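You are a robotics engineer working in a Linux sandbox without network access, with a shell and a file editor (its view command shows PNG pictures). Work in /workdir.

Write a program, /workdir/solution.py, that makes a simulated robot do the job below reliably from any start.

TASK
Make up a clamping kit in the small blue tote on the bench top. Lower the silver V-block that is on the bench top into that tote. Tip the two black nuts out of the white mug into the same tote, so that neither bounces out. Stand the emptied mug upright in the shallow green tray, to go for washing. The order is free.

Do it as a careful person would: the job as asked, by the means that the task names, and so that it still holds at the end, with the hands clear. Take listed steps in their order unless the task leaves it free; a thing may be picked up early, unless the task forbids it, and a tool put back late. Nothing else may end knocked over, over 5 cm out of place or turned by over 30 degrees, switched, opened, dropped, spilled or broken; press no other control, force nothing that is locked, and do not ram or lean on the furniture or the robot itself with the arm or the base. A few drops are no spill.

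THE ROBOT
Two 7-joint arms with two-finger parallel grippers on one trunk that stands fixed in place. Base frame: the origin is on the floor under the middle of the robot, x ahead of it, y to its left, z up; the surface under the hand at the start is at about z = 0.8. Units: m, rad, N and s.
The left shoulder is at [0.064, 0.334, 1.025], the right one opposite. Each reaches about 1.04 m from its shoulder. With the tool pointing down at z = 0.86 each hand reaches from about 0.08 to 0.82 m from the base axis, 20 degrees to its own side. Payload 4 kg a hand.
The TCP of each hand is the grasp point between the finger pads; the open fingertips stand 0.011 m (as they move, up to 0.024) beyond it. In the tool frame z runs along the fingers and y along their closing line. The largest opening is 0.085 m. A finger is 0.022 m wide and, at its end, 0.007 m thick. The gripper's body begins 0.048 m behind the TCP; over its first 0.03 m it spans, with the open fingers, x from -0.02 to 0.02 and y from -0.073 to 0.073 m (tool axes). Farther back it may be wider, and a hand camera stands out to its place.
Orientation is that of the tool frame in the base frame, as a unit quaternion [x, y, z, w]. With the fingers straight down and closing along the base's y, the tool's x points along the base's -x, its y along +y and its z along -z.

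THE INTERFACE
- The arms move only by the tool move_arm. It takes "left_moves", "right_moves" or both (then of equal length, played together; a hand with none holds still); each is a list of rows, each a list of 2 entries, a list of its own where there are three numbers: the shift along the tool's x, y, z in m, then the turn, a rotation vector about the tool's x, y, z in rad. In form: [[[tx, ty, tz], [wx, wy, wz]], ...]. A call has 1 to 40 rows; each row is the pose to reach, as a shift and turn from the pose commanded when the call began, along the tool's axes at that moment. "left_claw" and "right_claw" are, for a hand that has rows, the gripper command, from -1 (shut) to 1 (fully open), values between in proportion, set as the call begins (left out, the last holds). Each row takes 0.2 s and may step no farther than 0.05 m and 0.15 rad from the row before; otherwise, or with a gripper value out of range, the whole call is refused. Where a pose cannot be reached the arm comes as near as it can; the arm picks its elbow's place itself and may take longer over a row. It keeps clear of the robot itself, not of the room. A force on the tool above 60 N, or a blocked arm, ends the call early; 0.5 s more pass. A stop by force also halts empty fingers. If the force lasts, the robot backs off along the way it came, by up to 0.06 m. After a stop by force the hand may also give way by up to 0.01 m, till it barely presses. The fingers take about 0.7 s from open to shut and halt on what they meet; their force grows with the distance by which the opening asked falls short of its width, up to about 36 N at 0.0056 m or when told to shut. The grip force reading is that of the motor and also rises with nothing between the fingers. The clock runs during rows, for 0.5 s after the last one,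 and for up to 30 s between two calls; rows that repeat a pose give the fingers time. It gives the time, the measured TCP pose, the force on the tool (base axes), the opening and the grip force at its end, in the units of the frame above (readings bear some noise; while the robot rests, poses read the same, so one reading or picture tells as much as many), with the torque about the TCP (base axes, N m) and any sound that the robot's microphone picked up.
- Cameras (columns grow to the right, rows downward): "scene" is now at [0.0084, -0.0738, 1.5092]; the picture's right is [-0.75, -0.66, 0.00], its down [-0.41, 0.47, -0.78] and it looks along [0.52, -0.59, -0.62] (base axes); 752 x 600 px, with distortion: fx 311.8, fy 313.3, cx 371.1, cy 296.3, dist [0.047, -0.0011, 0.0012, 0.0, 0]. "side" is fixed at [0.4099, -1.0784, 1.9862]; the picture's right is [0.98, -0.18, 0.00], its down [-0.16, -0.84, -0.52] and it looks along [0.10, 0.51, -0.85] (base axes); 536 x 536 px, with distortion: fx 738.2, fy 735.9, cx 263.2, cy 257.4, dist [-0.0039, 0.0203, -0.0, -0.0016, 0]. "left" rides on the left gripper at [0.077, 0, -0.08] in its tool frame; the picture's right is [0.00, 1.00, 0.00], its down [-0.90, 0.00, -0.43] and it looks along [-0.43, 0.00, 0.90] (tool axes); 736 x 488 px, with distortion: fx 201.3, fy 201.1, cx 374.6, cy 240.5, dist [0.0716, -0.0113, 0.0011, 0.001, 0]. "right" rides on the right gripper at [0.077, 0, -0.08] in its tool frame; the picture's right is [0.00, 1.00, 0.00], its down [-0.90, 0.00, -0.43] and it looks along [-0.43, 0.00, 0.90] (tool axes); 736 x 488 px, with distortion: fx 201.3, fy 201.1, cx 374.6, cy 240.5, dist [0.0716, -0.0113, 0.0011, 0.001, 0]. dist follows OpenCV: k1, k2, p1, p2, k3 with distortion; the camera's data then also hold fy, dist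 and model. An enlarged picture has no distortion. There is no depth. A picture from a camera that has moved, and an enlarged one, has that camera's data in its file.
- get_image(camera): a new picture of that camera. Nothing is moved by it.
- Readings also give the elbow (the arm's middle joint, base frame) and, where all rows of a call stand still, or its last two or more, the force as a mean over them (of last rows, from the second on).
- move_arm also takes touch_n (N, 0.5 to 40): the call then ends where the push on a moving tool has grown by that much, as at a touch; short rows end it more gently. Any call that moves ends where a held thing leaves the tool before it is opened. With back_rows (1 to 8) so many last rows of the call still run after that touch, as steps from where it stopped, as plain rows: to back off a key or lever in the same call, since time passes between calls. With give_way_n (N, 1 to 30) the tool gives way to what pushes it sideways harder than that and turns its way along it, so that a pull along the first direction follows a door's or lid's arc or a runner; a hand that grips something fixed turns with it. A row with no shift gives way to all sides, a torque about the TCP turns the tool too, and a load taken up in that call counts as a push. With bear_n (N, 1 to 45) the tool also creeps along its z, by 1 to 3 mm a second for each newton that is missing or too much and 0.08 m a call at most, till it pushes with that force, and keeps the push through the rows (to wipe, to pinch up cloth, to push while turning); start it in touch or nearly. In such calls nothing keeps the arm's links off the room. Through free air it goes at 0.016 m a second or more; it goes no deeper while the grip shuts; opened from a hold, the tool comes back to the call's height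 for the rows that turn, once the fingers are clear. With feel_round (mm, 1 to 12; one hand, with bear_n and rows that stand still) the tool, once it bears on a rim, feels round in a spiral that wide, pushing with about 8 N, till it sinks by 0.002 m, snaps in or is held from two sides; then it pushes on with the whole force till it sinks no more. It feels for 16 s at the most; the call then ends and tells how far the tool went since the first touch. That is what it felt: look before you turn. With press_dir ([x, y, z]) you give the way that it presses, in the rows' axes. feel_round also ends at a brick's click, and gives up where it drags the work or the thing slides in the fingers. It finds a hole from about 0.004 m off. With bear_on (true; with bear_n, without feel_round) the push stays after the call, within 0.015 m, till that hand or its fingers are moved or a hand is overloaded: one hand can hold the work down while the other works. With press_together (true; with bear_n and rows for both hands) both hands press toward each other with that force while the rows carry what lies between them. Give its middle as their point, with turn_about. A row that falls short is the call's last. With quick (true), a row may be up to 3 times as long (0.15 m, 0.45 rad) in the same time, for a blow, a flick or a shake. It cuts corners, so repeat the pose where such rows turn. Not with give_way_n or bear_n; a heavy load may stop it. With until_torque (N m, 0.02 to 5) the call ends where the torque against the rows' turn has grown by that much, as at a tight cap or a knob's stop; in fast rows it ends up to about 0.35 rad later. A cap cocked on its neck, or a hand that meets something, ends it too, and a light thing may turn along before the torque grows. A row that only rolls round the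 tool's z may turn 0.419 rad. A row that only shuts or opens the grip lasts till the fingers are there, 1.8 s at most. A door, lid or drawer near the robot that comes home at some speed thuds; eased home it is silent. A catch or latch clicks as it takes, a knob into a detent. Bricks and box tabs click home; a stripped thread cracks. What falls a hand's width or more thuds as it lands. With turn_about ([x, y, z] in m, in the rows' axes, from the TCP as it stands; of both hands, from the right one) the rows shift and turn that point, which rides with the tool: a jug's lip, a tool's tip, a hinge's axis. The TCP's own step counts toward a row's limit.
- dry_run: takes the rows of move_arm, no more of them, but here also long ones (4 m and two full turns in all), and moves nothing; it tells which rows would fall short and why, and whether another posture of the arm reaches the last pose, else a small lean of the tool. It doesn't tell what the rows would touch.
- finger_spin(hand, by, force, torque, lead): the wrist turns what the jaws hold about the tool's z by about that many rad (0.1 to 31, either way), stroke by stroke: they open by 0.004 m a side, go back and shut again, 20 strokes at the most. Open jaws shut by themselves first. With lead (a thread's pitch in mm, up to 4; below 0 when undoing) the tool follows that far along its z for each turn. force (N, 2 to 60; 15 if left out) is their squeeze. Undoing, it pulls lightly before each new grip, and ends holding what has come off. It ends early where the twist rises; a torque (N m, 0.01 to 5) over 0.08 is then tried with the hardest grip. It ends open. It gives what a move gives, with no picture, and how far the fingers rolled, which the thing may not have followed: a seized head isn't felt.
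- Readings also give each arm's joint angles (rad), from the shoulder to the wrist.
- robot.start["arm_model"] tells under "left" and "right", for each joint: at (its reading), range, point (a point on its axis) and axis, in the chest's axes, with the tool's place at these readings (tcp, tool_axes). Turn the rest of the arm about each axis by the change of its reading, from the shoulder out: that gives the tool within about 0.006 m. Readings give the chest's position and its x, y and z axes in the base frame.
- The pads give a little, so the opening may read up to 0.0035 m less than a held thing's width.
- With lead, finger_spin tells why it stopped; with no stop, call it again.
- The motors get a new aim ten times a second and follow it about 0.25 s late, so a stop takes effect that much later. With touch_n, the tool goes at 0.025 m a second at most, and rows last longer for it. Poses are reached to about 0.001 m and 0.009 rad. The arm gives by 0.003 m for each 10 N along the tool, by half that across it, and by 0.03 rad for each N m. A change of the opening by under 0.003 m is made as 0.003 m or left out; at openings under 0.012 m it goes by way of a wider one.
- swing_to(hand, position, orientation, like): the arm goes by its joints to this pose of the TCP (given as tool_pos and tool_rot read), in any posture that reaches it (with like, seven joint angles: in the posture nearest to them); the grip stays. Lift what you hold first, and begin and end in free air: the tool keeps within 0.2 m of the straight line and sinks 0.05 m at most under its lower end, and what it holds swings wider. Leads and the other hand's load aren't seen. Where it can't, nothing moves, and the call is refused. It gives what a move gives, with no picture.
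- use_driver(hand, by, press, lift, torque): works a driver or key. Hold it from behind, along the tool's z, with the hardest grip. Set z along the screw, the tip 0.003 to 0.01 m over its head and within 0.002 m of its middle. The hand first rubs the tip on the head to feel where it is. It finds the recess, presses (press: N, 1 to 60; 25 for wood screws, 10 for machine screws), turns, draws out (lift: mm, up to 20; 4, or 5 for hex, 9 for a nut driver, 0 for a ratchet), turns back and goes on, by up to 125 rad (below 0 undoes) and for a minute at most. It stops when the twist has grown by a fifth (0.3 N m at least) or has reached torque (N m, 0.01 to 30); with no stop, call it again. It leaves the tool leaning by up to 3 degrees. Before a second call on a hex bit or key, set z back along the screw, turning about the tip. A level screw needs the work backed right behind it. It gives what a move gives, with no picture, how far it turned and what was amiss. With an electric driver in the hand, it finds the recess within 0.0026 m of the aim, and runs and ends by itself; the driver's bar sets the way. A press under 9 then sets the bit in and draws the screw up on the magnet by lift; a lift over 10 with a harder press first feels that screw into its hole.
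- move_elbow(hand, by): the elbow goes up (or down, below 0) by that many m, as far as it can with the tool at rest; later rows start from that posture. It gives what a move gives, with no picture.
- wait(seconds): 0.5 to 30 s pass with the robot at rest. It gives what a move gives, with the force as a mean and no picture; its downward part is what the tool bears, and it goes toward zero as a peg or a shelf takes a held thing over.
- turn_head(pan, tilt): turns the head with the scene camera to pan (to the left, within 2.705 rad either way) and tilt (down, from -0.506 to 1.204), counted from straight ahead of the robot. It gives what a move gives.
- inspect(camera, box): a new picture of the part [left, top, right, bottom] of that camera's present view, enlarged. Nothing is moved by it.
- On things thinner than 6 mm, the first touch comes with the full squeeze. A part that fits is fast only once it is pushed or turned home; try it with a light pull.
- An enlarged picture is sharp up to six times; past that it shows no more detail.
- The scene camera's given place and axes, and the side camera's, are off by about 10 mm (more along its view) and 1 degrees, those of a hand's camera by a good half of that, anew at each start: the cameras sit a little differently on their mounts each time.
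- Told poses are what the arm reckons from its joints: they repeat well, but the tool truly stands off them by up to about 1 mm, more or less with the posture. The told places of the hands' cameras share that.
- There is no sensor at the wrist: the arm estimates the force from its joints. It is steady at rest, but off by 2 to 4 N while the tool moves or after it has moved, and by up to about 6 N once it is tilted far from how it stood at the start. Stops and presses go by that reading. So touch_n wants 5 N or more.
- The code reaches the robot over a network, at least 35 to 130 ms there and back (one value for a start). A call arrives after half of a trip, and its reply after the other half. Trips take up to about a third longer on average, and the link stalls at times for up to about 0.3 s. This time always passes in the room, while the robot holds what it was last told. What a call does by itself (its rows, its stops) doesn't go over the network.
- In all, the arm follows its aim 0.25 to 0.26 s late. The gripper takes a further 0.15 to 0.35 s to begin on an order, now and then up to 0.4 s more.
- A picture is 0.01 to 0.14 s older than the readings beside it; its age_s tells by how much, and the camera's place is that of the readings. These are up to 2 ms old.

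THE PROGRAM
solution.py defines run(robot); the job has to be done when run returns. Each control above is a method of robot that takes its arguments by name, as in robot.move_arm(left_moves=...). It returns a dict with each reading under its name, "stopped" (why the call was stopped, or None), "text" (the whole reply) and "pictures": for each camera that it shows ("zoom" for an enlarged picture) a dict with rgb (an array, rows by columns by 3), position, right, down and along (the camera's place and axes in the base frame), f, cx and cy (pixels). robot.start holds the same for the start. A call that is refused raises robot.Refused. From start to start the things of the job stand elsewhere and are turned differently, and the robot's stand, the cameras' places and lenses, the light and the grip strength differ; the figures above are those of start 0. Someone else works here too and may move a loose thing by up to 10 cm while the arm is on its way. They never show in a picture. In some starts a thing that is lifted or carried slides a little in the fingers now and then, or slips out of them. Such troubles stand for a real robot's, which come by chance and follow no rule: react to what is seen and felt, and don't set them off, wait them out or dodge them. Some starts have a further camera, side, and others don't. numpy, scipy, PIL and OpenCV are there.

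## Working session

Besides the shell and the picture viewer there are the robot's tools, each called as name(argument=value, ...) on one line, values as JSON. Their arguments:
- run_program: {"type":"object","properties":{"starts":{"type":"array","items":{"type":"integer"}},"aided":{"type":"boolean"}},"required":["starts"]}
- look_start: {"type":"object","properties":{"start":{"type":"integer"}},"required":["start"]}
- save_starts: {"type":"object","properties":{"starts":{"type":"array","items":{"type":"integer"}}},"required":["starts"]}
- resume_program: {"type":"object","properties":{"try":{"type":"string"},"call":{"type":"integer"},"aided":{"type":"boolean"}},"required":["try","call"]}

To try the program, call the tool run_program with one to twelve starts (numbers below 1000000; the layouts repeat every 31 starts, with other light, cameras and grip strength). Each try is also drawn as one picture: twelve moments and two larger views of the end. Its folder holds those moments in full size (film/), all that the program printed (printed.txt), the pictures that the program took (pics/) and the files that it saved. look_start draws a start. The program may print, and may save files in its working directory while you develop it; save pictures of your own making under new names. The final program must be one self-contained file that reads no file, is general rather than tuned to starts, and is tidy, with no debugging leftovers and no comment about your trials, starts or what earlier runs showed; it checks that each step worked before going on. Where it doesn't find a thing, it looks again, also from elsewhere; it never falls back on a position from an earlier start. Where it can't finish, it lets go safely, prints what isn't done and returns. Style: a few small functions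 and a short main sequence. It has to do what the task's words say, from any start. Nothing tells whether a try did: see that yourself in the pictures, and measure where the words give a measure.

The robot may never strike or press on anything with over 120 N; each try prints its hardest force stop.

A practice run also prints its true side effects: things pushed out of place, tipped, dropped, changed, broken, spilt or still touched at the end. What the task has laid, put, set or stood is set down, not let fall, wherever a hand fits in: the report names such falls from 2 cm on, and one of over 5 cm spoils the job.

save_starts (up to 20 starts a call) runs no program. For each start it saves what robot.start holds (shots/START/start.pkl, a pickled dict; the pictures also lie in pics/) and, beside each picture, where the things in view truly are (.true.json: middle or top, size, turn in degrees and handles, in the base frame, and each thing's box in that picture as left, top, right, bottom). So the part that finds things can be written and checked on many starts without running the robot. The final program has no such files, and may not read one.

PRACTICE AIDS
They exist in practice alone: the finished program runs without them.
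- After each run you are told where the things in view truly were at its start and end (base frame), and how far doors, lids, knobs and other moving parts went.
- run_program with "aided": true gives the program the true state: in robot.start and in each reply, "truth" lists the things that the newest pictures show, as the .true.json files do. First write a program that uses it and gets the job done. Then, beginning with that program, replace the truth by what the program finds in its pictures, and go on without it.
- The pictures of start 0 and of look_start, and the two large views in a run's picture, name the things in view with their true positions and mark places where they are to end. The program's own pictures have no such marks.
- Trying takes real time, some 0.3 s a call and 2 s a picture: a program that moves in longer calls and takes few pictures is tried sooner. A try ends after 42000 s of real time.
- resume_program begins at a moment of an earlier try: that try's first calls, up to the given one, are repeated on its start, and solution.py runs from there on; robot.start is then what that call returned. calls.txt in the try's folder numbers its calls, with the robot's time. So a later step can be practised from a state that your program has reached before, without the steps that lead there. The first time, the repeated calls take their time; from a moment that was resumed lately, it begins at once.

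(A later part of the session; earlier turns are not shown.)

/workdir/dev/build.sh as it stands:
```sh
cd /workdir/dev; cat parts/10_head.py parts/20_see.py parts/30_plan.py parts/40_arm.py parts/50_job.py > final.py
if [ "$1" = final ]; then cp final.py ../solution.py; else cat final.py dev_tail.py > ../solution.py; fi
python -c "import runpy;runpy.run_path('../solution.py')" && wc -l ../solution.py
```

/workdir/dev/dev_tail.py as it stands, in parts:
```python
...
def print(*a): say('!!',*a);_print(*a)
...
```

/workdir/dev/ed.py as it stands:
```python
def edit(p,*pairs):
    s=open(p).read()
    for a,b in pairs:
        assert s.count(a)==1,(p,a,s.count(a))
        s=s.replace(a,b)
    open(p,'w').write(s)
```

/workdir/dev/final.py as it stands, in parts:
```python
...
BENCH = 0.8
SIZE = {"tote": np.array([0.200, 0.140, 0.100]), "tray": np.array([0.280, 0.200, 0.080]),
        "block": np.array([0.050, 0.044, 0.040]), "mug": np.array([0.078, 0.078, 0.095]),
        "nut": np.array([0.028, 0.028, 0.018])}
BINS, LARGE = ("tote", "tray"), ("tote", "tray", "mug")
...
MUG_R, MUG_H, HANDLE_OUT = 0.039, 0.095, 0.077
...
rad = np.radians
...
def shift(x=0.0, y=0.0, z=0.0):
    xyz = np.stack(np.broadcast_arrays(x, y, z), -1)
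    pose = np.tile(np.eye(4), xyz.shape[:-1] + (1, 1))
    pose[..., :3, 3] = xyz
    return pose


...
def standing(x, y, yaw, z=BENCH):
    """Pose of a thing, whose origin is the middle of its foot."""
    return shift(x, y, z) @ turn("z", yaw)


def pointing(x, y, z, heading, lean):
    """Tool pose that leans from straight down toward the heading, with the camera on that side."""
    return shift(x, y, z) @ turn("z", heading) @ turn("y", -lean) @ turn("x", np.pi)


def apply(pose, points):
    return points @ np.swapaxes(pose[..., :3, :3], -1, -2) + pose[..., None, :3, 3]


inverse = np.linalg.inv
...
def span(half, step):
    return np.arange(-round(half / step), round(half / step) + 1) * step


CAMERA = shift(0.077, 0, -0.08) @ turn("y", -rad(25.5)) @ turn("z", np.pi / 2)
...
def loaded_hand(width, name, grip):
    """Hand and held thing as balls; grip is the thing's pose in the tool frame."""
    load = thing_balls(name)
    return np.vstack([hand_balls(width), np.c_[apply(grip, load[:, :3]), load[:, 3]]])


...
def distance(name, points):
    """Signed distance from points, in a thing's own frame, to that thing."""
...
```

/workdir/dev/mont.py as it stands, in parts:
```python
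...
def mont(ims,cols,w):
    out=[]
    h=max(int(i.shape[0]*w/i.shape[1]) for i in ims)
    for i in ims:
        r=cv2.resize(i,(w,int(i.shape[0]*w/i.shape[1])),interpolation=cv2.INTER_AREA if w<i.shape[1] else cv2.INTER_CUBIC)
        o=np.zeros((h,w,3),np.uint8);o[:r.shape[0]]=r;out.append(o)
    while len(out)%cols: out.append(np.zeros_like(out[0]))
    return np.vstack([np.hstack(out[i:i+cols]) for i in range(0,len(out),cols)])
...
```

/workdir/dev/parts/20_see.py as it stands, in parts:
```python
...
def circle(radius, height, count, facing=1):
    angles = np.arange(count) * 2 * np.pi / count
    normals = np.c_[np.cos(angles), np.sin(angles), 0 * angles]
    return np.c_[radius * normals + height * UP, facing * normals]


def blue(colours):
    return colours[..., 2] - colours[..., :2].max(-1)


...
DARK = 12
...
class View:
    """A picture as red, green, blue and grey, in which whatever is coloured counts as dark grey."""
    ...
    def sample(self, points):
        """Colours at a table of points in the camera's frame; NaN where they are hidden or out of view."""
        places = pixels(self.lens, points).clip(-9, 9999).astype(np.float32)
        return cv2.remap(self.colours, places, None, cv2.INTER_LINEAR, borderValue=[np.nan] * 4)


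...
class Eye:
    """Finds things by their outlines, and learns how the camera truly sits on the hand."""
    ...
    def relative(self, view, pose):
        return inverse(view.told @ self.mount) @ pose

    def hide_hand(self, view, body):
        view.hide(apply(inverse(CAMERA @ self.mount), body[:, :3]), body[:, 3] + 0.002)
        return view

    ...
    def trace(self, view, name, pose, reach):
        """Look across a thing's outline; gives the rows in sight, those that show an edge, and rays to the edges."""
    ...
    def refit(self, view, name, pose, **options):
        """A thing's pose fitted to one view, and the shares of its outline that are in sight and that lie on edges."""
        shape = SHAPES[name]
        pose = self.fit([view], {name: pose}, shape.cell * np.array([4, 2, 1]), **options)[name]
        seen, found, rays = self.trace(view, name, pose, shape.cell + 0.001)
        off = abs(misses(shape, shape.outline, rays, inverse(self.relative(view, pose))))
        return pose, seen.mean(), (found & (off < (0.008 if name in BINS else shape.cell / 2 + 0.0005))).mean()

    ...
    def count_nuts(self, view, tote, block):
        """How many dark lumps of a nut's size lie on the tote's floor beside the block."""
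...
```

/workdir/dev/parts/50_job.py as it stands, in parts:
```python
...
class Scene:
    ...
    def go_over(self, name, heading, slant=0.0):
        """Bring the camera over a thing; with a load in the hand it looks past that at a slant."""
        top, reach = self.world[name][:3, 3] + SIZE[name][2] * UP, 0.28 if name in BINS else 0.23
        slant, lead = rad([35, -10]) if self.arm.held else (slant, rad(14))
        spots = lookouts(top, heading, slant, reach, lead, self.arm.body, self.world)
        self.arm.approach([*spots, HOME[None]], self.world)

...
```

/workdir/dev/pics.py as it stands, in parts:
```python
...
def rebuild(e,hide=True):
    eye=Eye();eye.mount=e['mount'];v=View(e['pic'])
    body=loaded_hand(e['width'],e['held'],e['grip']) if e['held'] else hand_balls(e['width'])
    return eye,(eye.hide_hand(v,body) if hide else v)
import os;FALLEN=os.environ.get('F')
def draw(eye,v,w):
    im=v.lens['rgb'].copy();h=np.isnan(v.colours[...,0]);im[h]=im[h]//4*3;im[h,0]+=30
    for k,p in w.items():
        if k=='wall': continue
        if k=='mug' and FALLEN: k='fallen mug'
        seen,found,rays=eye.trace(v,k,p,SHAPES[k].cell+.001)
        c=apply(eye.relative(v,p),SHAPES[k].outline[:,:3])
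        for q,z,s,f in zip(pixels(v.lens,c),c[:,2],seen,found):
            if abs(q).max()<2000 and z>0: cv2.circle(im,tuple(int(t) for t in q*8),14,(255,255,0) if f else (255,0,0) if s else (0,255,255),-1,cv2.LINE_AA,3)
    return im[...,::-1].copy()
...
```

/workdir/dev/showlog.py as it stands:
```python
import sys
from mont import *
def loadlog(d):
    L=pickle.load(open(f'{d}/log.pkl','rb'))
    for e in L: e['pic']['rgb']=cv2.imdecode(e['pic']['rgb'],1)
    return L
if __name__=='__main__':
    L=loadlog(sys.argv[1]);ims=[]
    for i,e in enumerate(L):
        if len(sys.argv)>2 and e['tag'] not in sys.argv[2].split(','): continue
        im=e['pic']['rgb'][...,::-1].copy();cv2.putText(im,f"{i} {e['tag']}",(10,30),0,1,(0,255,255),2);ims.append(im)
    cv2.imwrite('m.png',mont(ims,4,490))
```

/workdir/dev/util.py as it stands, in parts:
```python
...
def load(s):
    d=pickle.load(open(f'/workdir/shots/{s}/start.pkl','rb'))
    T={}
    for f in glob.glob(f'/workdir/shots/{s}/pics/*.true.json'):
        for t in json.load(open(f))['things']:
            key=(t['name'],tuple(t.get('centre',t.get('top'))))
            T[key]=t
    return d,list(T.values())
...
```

```bash
cd /workdir/dev; cut -c1-150 ../runs/026_start71/out.txt
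```

```text
> locate mug t 192 cpu 0
  #0 NO mug[-80.8,-95.4,-86.0] 0.00/1.00 0.33/1.00 0.00/1.00 0.75/1.00 nuts
  #1 NO mug[-80.8,-95.4,-86.0] 0.00/1.00 0.28/0.72 0.00/1.00 0.58/0.79 nuts
  #2 ok mug[2.2,-8.5,90.7] 0.00/1.00 0.36/0.92 0.04/1.00 0.71/0.92 nuts
> locate mug t 202 cpu 1
  #4 ok mug[3.9,-0.3,90.7] 0.22/1.00 0.53/1.00 0.92/1.00 0.92/1.00 nuts
> pick mug t 216 cpu 1
  end az-76 lean23 roll10   gap 34
  width 0.0769 force 27.1
> pour  t 240 cpu 4
  #8 held tilt 59 depth 45 nuts 60 [ 1.  2. -1.]
  cannot way 0.25
  cannot way 0.28
  cannot way 0.29
  cannot way 0.28
  cannot way 0.28
  cannot way 0.29
  cannot way 0.29
  cannot way 0.29
  cannot way 0.29
  cannot way 0.30
  cannot way 0.32
  cannot way 0.32
  cannot way 0.34
  cannot way 0.34
  cannot way 0.36
  #9 NO tote[-0.5,-0.1,0.1] 0.19/0.23 0.19/0.23 
  #10 NO tote[-0.5,-0.1,0.1] 0.19/0.19 0.19/0.19 
    .  ['heard: thud'] w 0.0763 F [0.3, -3.5, -3.5] z 0.965
  end az-115 lean78 roll36  foot 0.9976 gap 14
  #11 held tilt 52 depth 44 empty 52 [2. 1. 0.]
> locate tray t 284 cpu 25
  #12 NO tray[-0.5,1.0,-0.1] 0.33/0.33 0.35/0.35 
  #13 NO tray[-0.5,1.0,-0.1] 0.31/0.31 0.31/0.31 
  #14 NO tray[-0.5,1.0,-0.1] 0.31/0.31 0.29/0.29 
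  #20 NO tray[2.0,0.0,0.0] 0.35/0.35 0.35/0.35 
  #21 NO tray[-5.0,0.0,0.0] 0.33/0.33 0.33/0.33 
  #22 NO tray[2.0,7.0,0.0] 0.33/0.33 0.33/0.33 
  #23 NO tray[2.0,0.0,0.0] 0.33/0.33 0.35/0.35 
  #24 NO tray[-40.0,0.0,0.0] 0.35/0.35 0.33/0.33 
  #25 NO tray[-565.0,-343.0,36.0] 0.12/0.29 0.10/0.23 
!! empty_and_stand_mug: the tray is nowhere to be seen
> recover  t 329 cpu 27
> locate tray t 331 cpu 27
  #26 NO tray[-0.5,1.0,-0.1] 0.31/0.31 0.33/0.33 
  #27 NO tray[-0.5,1.0,-0.1] 0.31/0.31 0.31/0.31 
  #28 NO tray[-0.5,1.0,-0.1] 0.31/0.31 0.31/0.31 
  #34 NO tray[2.0,0.0,0.0] 0.35/0.35 0.35/0.35 
  #35 NO tray[-5.0,0.0,0.0] 0.33/0.33 0.35/0.35 
  #36 NO tray[2.0,7.0,0.0] 0.33/0.33 0.33/0.35 
  #37 NO tray[2.0,0.0,0.0] 0.33/0.33 0.33/0.33 
  #38 NO tray[-19.0,0.0,0.0] 0.33/0.33 0.35/0.35 
    . 3 (right hand): the held thing left the tool; the commanded  ['heard: thud'] w 0.0072 F [2.1, 2.3, -0.1] z 1.011
!! empty_and_stand_mug: the mug slipped out of the fingers
> recover  t 371 cpu 30
> locate mug t 374 cpu 30
  #39 NO mug[-71.7,47.3,-116.1] 0.06/1.00 0.33/1.00 0.08/1.00 0.42/0.96 
  #40 NO mug[-71.7,47.3,-116.1] 0.03/1.00 0.31/1.00 0.08/1.00 0.42/1.00 
  #41 NO mug[-71.7,47.3,-116.1] 0.06/1.00 0.36/1.00 0.08/1.00 0.58/1.00 
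  #47 NO mug[7.1,3.1,-32.0] 0.33/1.00 0.47/1.00 0.33/1.00 0.62/1.00 
  #48 NO mug[1.1,25.1,-32.0] 0.25/1.00 0.17/1.00 0.38/1.00 0.71/1.00 
  #49 ok mug[3.6,-0.4,92.3] 0.11/1.00 0.33/1.00 0.33/1.00 0.83/1.00 
> locate mug t 409 cpu 32
  #51 NO mug[3.6,-0.4,92.3] 0.47/1.00 0.47/1.00 0.62/1.00 0.71/1.00 
  #52 NO mug[3.6,-0.4,92.3] 0.22/1.00 0.42/1.00 0.75/1.00 0.75/1.00 
  #53 NO mug[3.6,-0.4,92.3] 0.22/1.00 0.42/1.00 0.62/1.00 0.62/1.00 
  #59 NO mug[7.1,3.1,-32.0] 0.39/1.00 0.47/1.00 0.42/1.00 0.62/1.00 
  #60 NO mug[1.1,25.1,-32.0] 0.31/1.00 0.28/1.00 0.25/1.00 0.62/1.00 
  #61 NO mug[7.1,-18.9,-32.0] 0.25/1.00 0.36/1.00 0.46/1.00 0.75/1.00 
  #62 NO mug[-14.9,69.1,-32.0] 0.00/1.00 0.39/1.00 0.17/1.00 0.54/1.00 
  #63 NO mug[-202.9,-332.9,-32.0] 0.14/1.00 0.22/1.00 0.33/1.00 0.29/1.00 
  #64 NO mug[9.1,-4.9,-32.0] 0.44/1.00 0.42/1.00 0.50/1.00 0.67/1.00 
!! empty_and_stand_mug: the mug is nowhere to be seen
> recover  t 454 cpu 34
> locate mug t 456 cpu 34
  #65 NO mug[3.6,-0.4,92.3] 0.50/1.00 0.47/1.00 0.67/1.00 0.67/1.00 
  #66 NO mug[3.6,-0.4,92.3] 0.17/1.00 0.50/1.00 0.75/1.00 0.75/1.00 
  #67 NO mug[3.6,-0.4,92.3] 0.31/1.00 0.39/1.00 0.67/1.00 0.75/1.00 
  can way 0.03
  #73 NO mug[5.1,3.1,-32.0] 0.22/1.00 0.36/1.00 0.42/1.00 0.62/1.00 
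  #74 ok mug[4.8,1.8,90.6] 0.28/1.00 0.22/1.00 0.46/1.00 0.88/1.00 
> locate mug t 489 cpu 36
  #76 NO mug[4.8,1.8,90.6] 0.31/1.00 0.42/1.00 0.67/1.00 0.67/1.00 
  #77 NO mug[4.8,1.8,90.6] 0.22/1.00 0.44/1.00 0.67/1.00 0.75/1.00 
  #78 NO mug[4.8,1.8,90.6] 0.25/1.00 0.44/1.00 0.58/1.00 0.75/1.00 
  can way 0.02
  #84 ok mug[2.1,5.1,91.0] 0.00/1.00 0.47/1.00 0.08/1.00 0.83/1.00 
> pick mug t 528 cpu 38
!! empty_and_stand_mug: found no way that the arm can reach
> recover  t 530 cpu 49
> locate mug t 541 cpu 49
  #88 NO mug[2.1,5.1,91.0] 0.14/1.00 0.42/1.00 0.67/1.00 0.71/1.00 
  #89 NO mug[2.1,5.1,91.0] 0.25/1.00 0.44/1.00 0.67/1.00 0.71/1.00 
  #90 ok mug[3.4,0.7,93.2] 0.31/1.00 0.17/1.00 0.62/1.00 0.79/1.00 
> locate mug t 552 cpu 49
  #92 NO mug[3.4,0.7,93.2] 0.50/1.00 0.50/1.00 0.67/1.00 0.75/1.00 
  #93 NO mug[3.4,0.7,93.2] 0.25/1.00 0.42/1.00 0.62/1.00 0.75/1.00 
  #94 NO mug[3.4,0.7,93.2] 0.19/1.00 0.39/1.00 0.62/1.00 0.62/1.00 
  #100 NO mug[5.1,3.1,-32.0] 0.28/1.00 0.31/1.00 0.33/1.00 0.75/1.00 
  #101 NO mug[1.1,25.1,-32.0] 0.19/1.00 0.25/1.00 0.33/1.00 0.62/1.00 
  #102 NO mug[7.1,-20.9,-32.0] 0.19/1.00 0.44/1.00 0.17/1.00 0.75/1.00 
  #103 NO mug[-14.9,67.1,-32.0] 0.00/1.00 0.47/1.00 0.08/1.00 0.62/1.00 
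  #104 NO mug[-204.9,-334.9,-32.0] 0.14/1.00 0.19/1.00 0.29/1.00 0.29/1.00 
  #105 NO mug[7.1,-4.9,-32.0] 0.39/1.00 0.39/1.00 0.42/1.00 0.71/1.00 
!! empty_and_stand_mug: the mug is nowhere to be seen
> recover  t 598 cpu 52
> locate mug t 600 cpu 52
  #106 NO mug[3.4,0.7,93.2] 0.39/1.00 0.39/1.00 0.62/1.00 0.67/1.00 
  #107 NO mug[3.4,0.7,93.2] 0.17/1.00 0.39/1.00 0.67/1.00 0.75/1.00 
  #108 NO mug[3.4,0.7,93.2] 0.19/1.00 0.44/1.00 0.71/1.00 0.71/1.00 
  can way 0.11
  #114 NO mug[5.1,5.1,-32.0] 0.22/1.00 0.47/1.00 0.17/1.00 0.67/1.00 
  #115 NO mug[1.1,25.1,-32.0] 0.33/1.00 0.42/1.00 0.46/1.00 0.62/1.00 
  #116 ok mug[3.6,-0.5,92.4] 0.06/1.00 0.33/1.00 0.42/1.00 0.79/1.00 
> locate mug t 634 cpu 54
  #118 ok mug[3.8,0.3,94.1] 0.39/1.00 0.47/1.00 0.79/1.00 0.75/1.00 
> pick mug t 645 cpu 54
!! empty_and_stand_mug: found no way that the arm can reach
> recover  t 647 cpu 64
> locate mug t 657 cpu 64
  #122 ok mug[0.4,-1.6,88.8] 0.31/1.00 0.50/1.00 0.79/1.00 0.75/1.00 
> locate mug t 660 cpu 64
  #124 NO mug[0.4,-1.6,88.8] 0.31/1.00 0.44/1.00 0.75/1.00 0.67/1.00 
  #125 NO mug[0.4,-1.6,88.8] 0.28/1.00 0.36/1.00 0.75/1.00 0.75/1.00 
  #126 NO mug[0.4,-1.6,88.8] 0.28/1.00 0.42/1.00 0.71/1.00 0.71/1.00 
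  can way 0.12
  #132 NO mug[7.1,3.1,-32.0] 0.28/1.00 0.42/1.00 0.33/1.00 0.50/1.00 
  #133 NO mug[1.1,25.1,-32.0] 0.22/1.00 0.17/1.00 0.29/1.00 0.54/1.00 
  #134 NO mug[7.1,-18.9,-32.0] 0.19/1.00 0.42/1.00 0.38/1.00 0.75/1.00 
  #135 NO mug[-14.9,69.1,-32.0] 0.00/1.00 0.42/1.00 0.17/1.00 0.58/1.00 
  #136 NO mug[-292.9,-246.9,-32.0] 0.19/1.00 0.14/1.00 0.33/1.00 0.42/1.00 
  #137 NO mug[7.1,-4.9,-32.0] 0.28/1.00 0.44/1.00 0.46/1.00 0.75/1.00 
!! empty_and_stand_mug: the mug is nowhere to be seen
> recover  t 705 cpu 67
> locate mug t 707 cpu 67
  #138 NO mug[0.4,-1.6,88.8] 0.22/1.00 0.53/1.00 0.71/1.00 0.67/1.00 
  #139 NO mug[0.4,-1.6,88.8] 0.47/1.00 0.42/1.00 0.75/1.00 0.75/1.00 
  #140 NO mug[0.4,-1.6,88.8] 0.28/1.00 0.42/1.00 0.67/1.00 0.67/1.00 
  can way 0.12
  #146 NO mug[5.1,5.1,-32.0] 0.28/1.00 0.44/1.00 0.38/1.00 0.67/1.00 
  #147 ok mug[5.2,1.5,89.3] 0.19/1.00 0.19/1.00 0.33/1.00 0.79/1.00 
> locate mug t 741 cpu 68
  #149 NO mug[5.2,1.5,89.3] 0.36/1.00 0.47/1.00 0.67/1.00 0.67/1.00 
  #150 NO mug[5.2,1.5,89.3] 0.39/1.00 0.31/1.00 0.67/1.00 0.67/1.00 
  #151 NO mug[5.2,1.5,89.3] 0.19/1.00 0.36/1.00 0.62/1.00 0.71/1.00 
  can way 0.14
  #157 NO mug[5.1,3.1,-32.0] 0.33/1.00 0.53/1.00 0.33/1.00 0.75/1.00 
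  #158 NO mug[1.1,25.1,-32.0] 0.19/1.00 0.36/1.00 0.33/1.00 0.62/1.00 
  #159 NO mug[7.1,-18.9,-32.0] 0.14/1.00 0.33/1.00 0.21/1.00 0.75/1.00 
  #160 NO mug[-14.9,69.1,-32.0] 0.00/1.00 0.44/1.00 0.04/1.00 0.71/1.00 
  #161 NO mug[-290.9,-246.9,-32.0] 0.14/1.00 0.11/1.00 0.29/1.00 0.50/1.00 
  #162 ok mug[3.8,-0.1,92.6] 0.42/1.00 0.36/1.00 0.38/1.00 0.79/1.00 
> pick mug t 800 cpu 71
!! empty_and_stand_mug: found no way that the arm can reach
> recover  t 801 cpu 82
> locate mug t 813 cpu 82
  #166 NO mug[3.8,-0.1,92.6] 0.42/1.00 0.39/1.00 0.67/1.00 0.67/1.00 
  #167 ok mug[3.5,-0.1,92.3] 0.28/1.00 0.42/1.00 0.62/1.00 0.79/1.00 
> locate mug t 818 cpu 83
  #169 NO mug[3.5,-0.1,92.3] 0.50/1.00 0.50/1.00 0.67/1.00 0.67/1.00 
  #170 NO mug[3.5,-0.1,92.3] 0.25/1.00 0.39/1.00 0.67/1.00 0.75/1.00 
  #171 ok mug[3.1,0.1,92.6] 0.39/1.00 0.36/1.00 0.67/1.00 0.79/1.00 
> pick mug t 840 cpu 84
!! empty_and_stand_mug: found no way that the arm can reach
> recover  t 842 cpu 95
> locate mug t 853 cpu 95
  #175 NO mug[3.1,0.1,92.6] 0.47/1.00 0.44/1.00 0.67/1.00 0.75/1.00 
  #176 ok mug[3.8,-0.1,92.5] 0.25/1.00 0.39/1.00 0.67/1.00 0.79/1.00 
> locate mug t 858 cpu 95
  #178 NO mug[3.8,-0.1,92.5] 0.50/1.00 0.42/1.00 0.62/1.00 0.58/1.00 
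  #179 ok mug[1.0,-1.3,88.6] 0.22/1.00 0.42/1.00 0.62/1.00 0.79/1.00 
> pick mug t 877 cpu 96
!! empty_and_stand_mug: found no way that the arm can reach
STEP empty_and_stand_mug False
  #183 ok tote[-1.0,-0.0,-0.0] 0.94/0.98 0.96/0.98 
  #183 count 1
  #184 ok tote[0.0,0.3,-0.1] 0.79/0.83 0.77/0.83 
  #184 count 1
  #185 ok tote[-0.8,0.6,-0.0] 0.90/0.90 0.90/0.90 
  #185 count 2
STEP see_nuts True
END t 898.5 cpu 107 pics 186
```

```bash
cd /workdir/dev; sh build.sh; python - <<'E'
from ed import edit
edit('pics.py',("        if k=='wall': continue\n","        if k=='wall': continue\n        if k=='mug' and FALLEN: k='fallen mug'\n"),("def draw(","import os;FALLEN=os.environ.get('F')\ndef draw("))
E
F=1 python pics.py 026_start71:12,13,51,118,183,185
```

```text
1225 ../solution.py
```

View /workdir/dev/m.png

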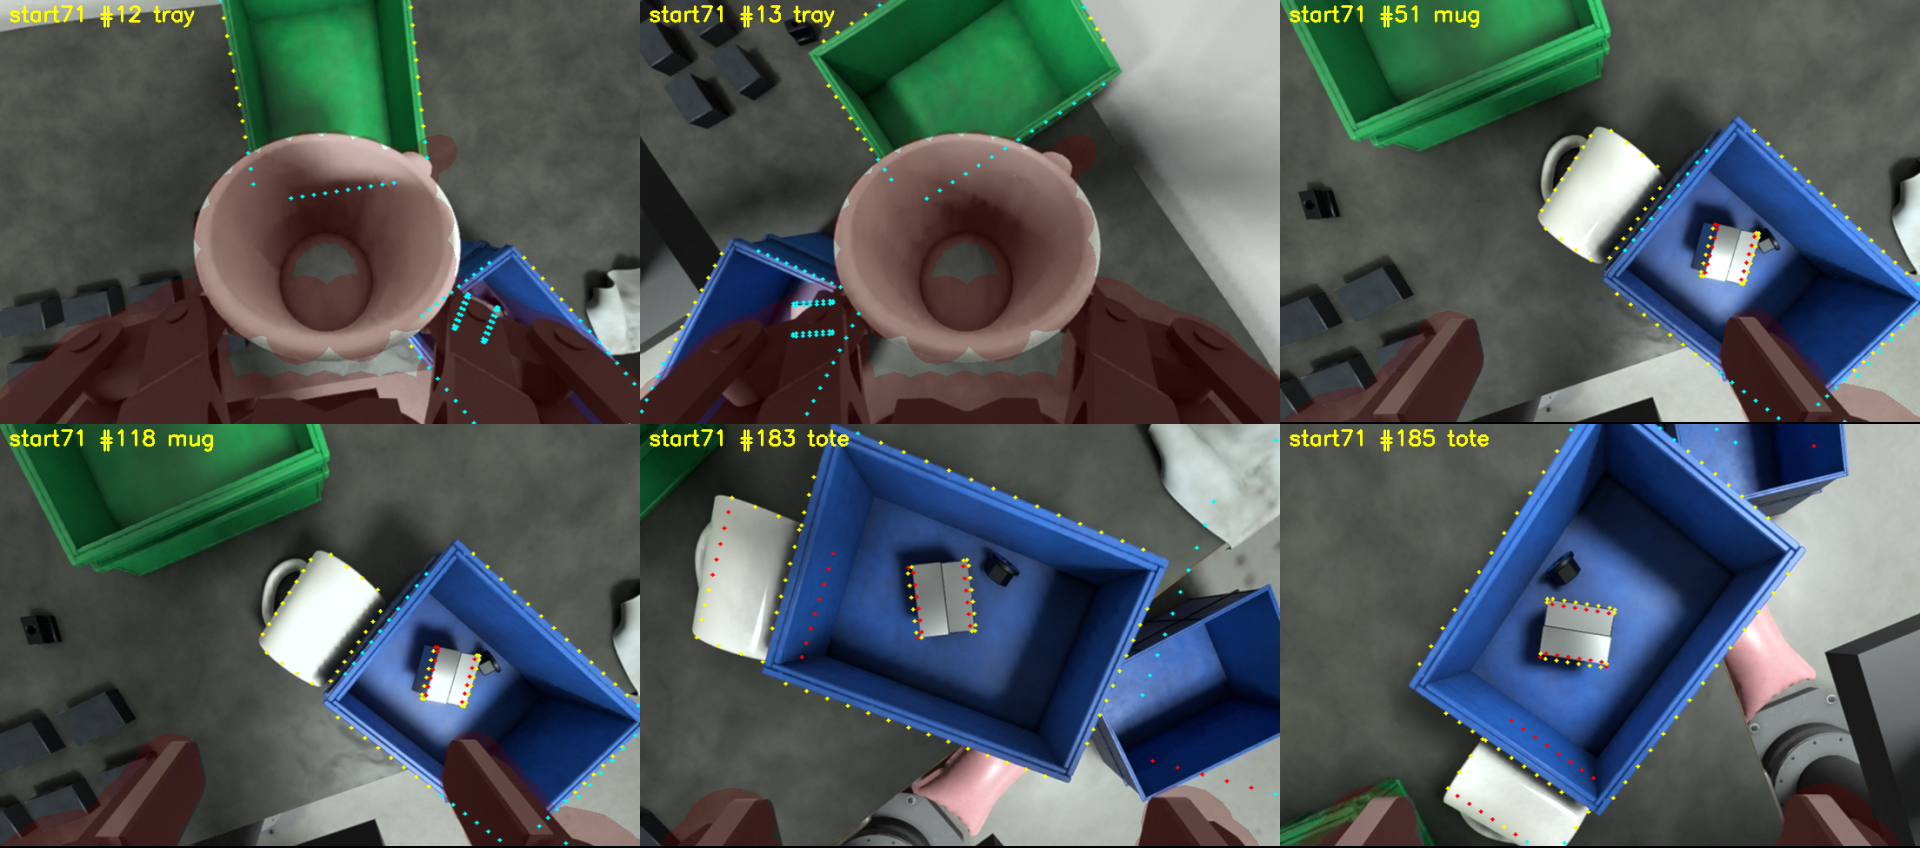

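```bash
cd /workdir/dev; cat > t2.py <<'E'
from pics import *
L=loadlog('../runs/026_start71');pic=dict(L[8]['pic']);pic['rgb']=np.full_like(pic['rgb'],100);eye=Eye()
for name in BINS:
  for lean,depth in ((69,46),(55,30),(42,28),(69,5)):
    grip=inverse(shift(z=MUG_H-depth/1e3)@pointing(-.005,0,0,0,rad(lean)))
    v=eye.hide_hand(View(pic),loaded_hand(.078,'mug',grip));o=f'{name} {lean} {depth}'
    for reach,slant,lead in ((.28,35,-10),(.28,35,-5),(.28,35,0),(.28,40,0),(.28,45,-5),(.28,45,-10),(.32,45,-10),(.32,50,-10)):
        pose=pointing(0,0,0,0,rad(slant+lead));pose[:3,3]=np.array([0,0,BENCH+SIZE[name][2]])-pointing(0,0,0,0,rad(slant))[:3,2]*reach-(pose@CAMERA)[:3,3]
        v.told=pose@CAMERA
        s=[eye.trace(v,name,standing(0,0,rad(y)),.008)[0].mean() for y in range(0,91,15)]
        o+=f' | {min(s):.2f} z{pose[2,3]:.2f}'
    print(o)
E
python t2.py
```

```text
tote 69 46 | 0.29 z1.02 | 0.50 z1.02 | 0.50 z1.02 | 0.50 z1.00 | 0.50 z0.99 | 0.42 z0.99 | 0.50 z1.02 | 0.50 z0.99
tote 55 30 | 0.29 z1.02 | 0.50 z1.02 | 0.50 z1.02 | 0.50 z1.00 | 0.50 z0.99 | 0.42 z0.99 | 0.50 z1.02 | 0.50 z0.99
tote 42 28 | 0.29 z1.02 | 0.50 z1.02 | 0.50 z1.02 | 0.50 z1.00 | 0.50 z0.99 | 0.42 z0.99 | 0.50 z1.02 | 0.50 z0.99
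tote 69 5 | 0.29 z1.02 | 0.50 z1.02 | 0.50 z1.02 | 0.50 z1.00 | 0.50 z0.99 | 0.42 z0.99 | 0.50 z1.02 | 0.50 z0.99
tray 69 46 | 0.38 z1.00 | 0.50 z1.00 | 0.58 z1.00 | 0.58 z0.98 | 0.62 z0.97 | 0.42 z0.97 | 0.33 z1.00 | 0.42 z0.97
tray 55 30 | 0.42 z1.00 | 0.54 z1.00 | 0.62 z1.00 | 0.65 z0.98 | 0.67 z0.97 | 0.42 z0.97 | 0.33 z1.00 | 0.42 z0.97
tray 42 28 | 0.42 z1.00 | 0.54 z1.00 | 0.62 z1.00 | 0.65 z0.98 | 0.67 z0.97 | 0.42 z0.97 | 0.33 z1.00 | 0.42 z0.97
tray 69 5 | 0.42 z1.00 | 0.58 z1.00 | 0.69 z1.00 | 0.69 z0.98 | 0.71 z0.97 | 0.42 z0.97 | 0.33 z1.00 | 0.42 z0.97
```

```bash
cd /workdir/dev; python - <<'E'
from ed import edit
edit('parts/50_job.py',("slant, lead = rad([35, -10]) if","slant, lead = (rad(35), 0) if"))
E
sh build.sh; cat > t3.py <<'E'
from pics import *
import glob
tiles=[];D=[]
for d in sorted(glob.glob('../runs/018_*')+glob.glob('../runs/02[016]_*')):
    L=loadlog(d)
    for i,e in list(enumerate(L))[-3:]:
        if e['tag']!='tote' or e['held']: continue
        eye,v=rebuild(e);tote=e['world']['tote'];tote=eye.refit(v,'tote',tote)[0]
        floor=np.dstack(np.meshgrid(*[span(h+.005,.001) for h in SIZE['tote'][:2]/2],0.015))
        c=v.sample(apply(eye.relative(v,tote),floor))
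        nuts=[apply(inverse(tote),np.array([t['centre']]))[0] for t in e['truth'] if t['name'].endswith(' nut')]
        D.append((d[8:],i,c,nuts,eye.count_nuts(v,tote,e['world']['block'])))
        im=(np.nan_to_num(c[...,2::-1]-DARK).clip(0)/255)**.6*255;im=im.astype(np.uint8).copy()
        for n in nuts: cv2.circle(im,(int(n[0]*1e3+105),int(n[1]*1e3+75)),20,(0,255,255),1)
        cv2.putText(im,f'{d[-2:]}#{i} n{D[-1][-1]}',(2,14),0,.5,(255,255,255),1);tiles.append(im)
pickle.dump(D,open('totes.pkl','wb'));cv2.imwrite('m.png',mont(tiles,7,270));print(len(D))
E
python t3.py
```

```text
1225 ../solution.py
28
```

View /workdir/dev/m.png

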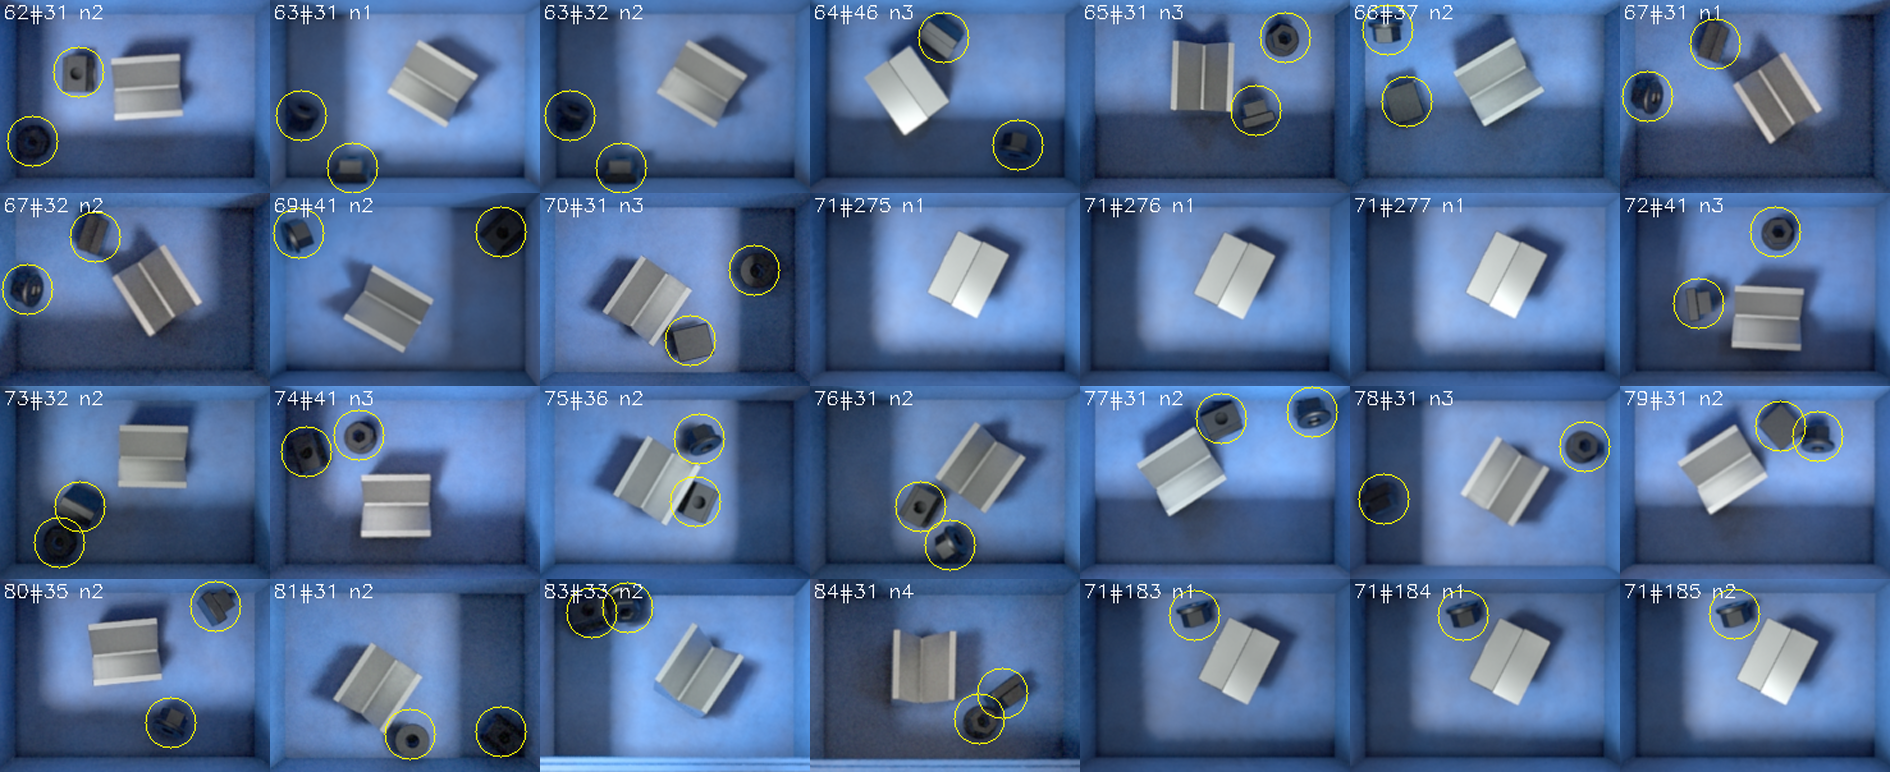

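```bash
cd /workdir/dev; python - <<'E'
s=open('t3.py').read()
s=s.replace("D.append((d[8:],i,c,nuts,","rays=inverse(eye.relative(v,tote))[:3,3]-floor;sights=floor+np.linspace(-0.01,0.035,6)[:,None,None,None]*rays/rays[...,2:];beside=distance('block',apply(inverse(e['world']['block'])@tote,sights)).min(0)>0.003\n        D.append((d[8:],i,c,nuts,beside,")
open('t3.py','w').write(s)
E
python t3.py; cat > t4.py <<'E'
from pics import *
D=pickle.load(open('totes.pkl','rb'))
def count(c,beside,mode,th,k,op,amin):
    c=c[15:-15,15:-15];beside=beside[15:-15,15:-15]
    c=np.nan_to_num(c,nan=50)
    t={'log':blue(np.log(c)),'log6':blue(np.log(c-6)),'lin':blue(c),'B':c[...,2]-DARK,'logBR':np.log(c[...,2]/c[...,0]),'linBR':c[...,2]-c[...,0]}[mode]
    t=cv2.GaussianBlur(t,(0,0),1.2)
    ref=cv2.morphologyEx(t,cv2.MORPH_CLOSE,np.ones((k,k))) if k else 1
    m=cv2.morphologyEx(np.uint8(beside&(t<th*ref)),cv2.MORPH_OPEN,np.ones((op,op)))
    a=cv2.connectedComponentsWithStats(m)[2][1:,cv2.CC_STAT_AREA]
    return int((a>amin).sum()+(a>900).sum()),a
R=[]
for mode,th,k,op,amin in itertools.product(('log','log6','lin','logBR','linBR'),np.arange(.25,.76,.05),(0,35,45),(3,5,7),(80,120,170)):
    if k==0 and 'lin' in mode: continue
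    ok=sum(count(c,b,mode,th,k,op,amin)[0]==len(n) for _,_,c,n,b,_ in D);R.append((ok,mode,round(th,2),k,op,amin))
R.sort(reverse=True);print(R[:24])
r=R[0]
for d,i,c,n,b,_ in D: print(d[-2:],len(n),count(c,b,*r[1:])[1],end='; ')
E
python t4.py
```

```text
28
[(28, 'log6', np.float64(0.75), 0, 7, 170), (28, 'log6', np.float64(0.75), 0, 7, 120), (28, 'log6', np.float64(0.75), 0, 7, 80), (28, 'log6', np.float64(0.75), 0, 5, 170), (28, 'log6', np.float64(0.75), 0, 5, 120), (28, 'log6', np.float64(0.75), 0, 5, 80), (28, 'log6', np.float64(0.75), 0, 3, 170), (28, 'log6', np.float64(0.75), 0, 3, 120), (28, 'log6', np.float64(0.75), 0, 3, 80), (28, 'log6', np.float64(0.7), 0, 7, 170), (28, 'log6', np.float64(0.7), 0, 7, 120), (28, 'log6', np.float64(0.7), 0, 7, 80), (28, 'log6', np.float64(0.7), 0, 5, 170), (28, 'log6', np.float64(0.7), 0, 5, 120), (28, 'log6', np.float64(0.7), 0, 5, 80), (28, 'log6', np.float64(0.7), 0, 3, 170), (28, 'log6', np.float64(0.7), 0, 3, 120), (28, 'log6', np.float64(0.7), 0, 3, 80), (28, 'log6', np.float64(0.65), 0, 3, 170), (28, 'log6', np.float64(0.65), 0, 3, 120), (28, 'log', np.float64(0.75), 0, 7, 170), (28, 'log', np.float64(0.75), 0, 7, 120), (28, 'log', np.float64(0.75), 0, 7, 80), (28, 'log', np.float64(0.75), 0, 5, 170)]
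62 2 [18343]; 63 2 [18654]; 63 2 [18657]; 64 2 [18409]; 65 2 [18394]; 66 2 [18352]; 67 2 [18537]; 67 2 [18488]; 69 2 [18551]; 70 2 [18635]; 71 2 [18642]; 71 2 [18596]; 71 2 [18347]; 72 2 [18655]; 73 2 [17975]; 74 2 [18630]; 75 2 [18643]; 76 2 [18655]; 77 2 [18067]; 78 2 [18657]; 79 2 [18284]; 80 2 [18276]; 81 2 [18633]; 83 2 [18284]; 84 2 [18388]; 71 2 [18640]; 71 2 [18643]; 71 2 [18467]; 
```

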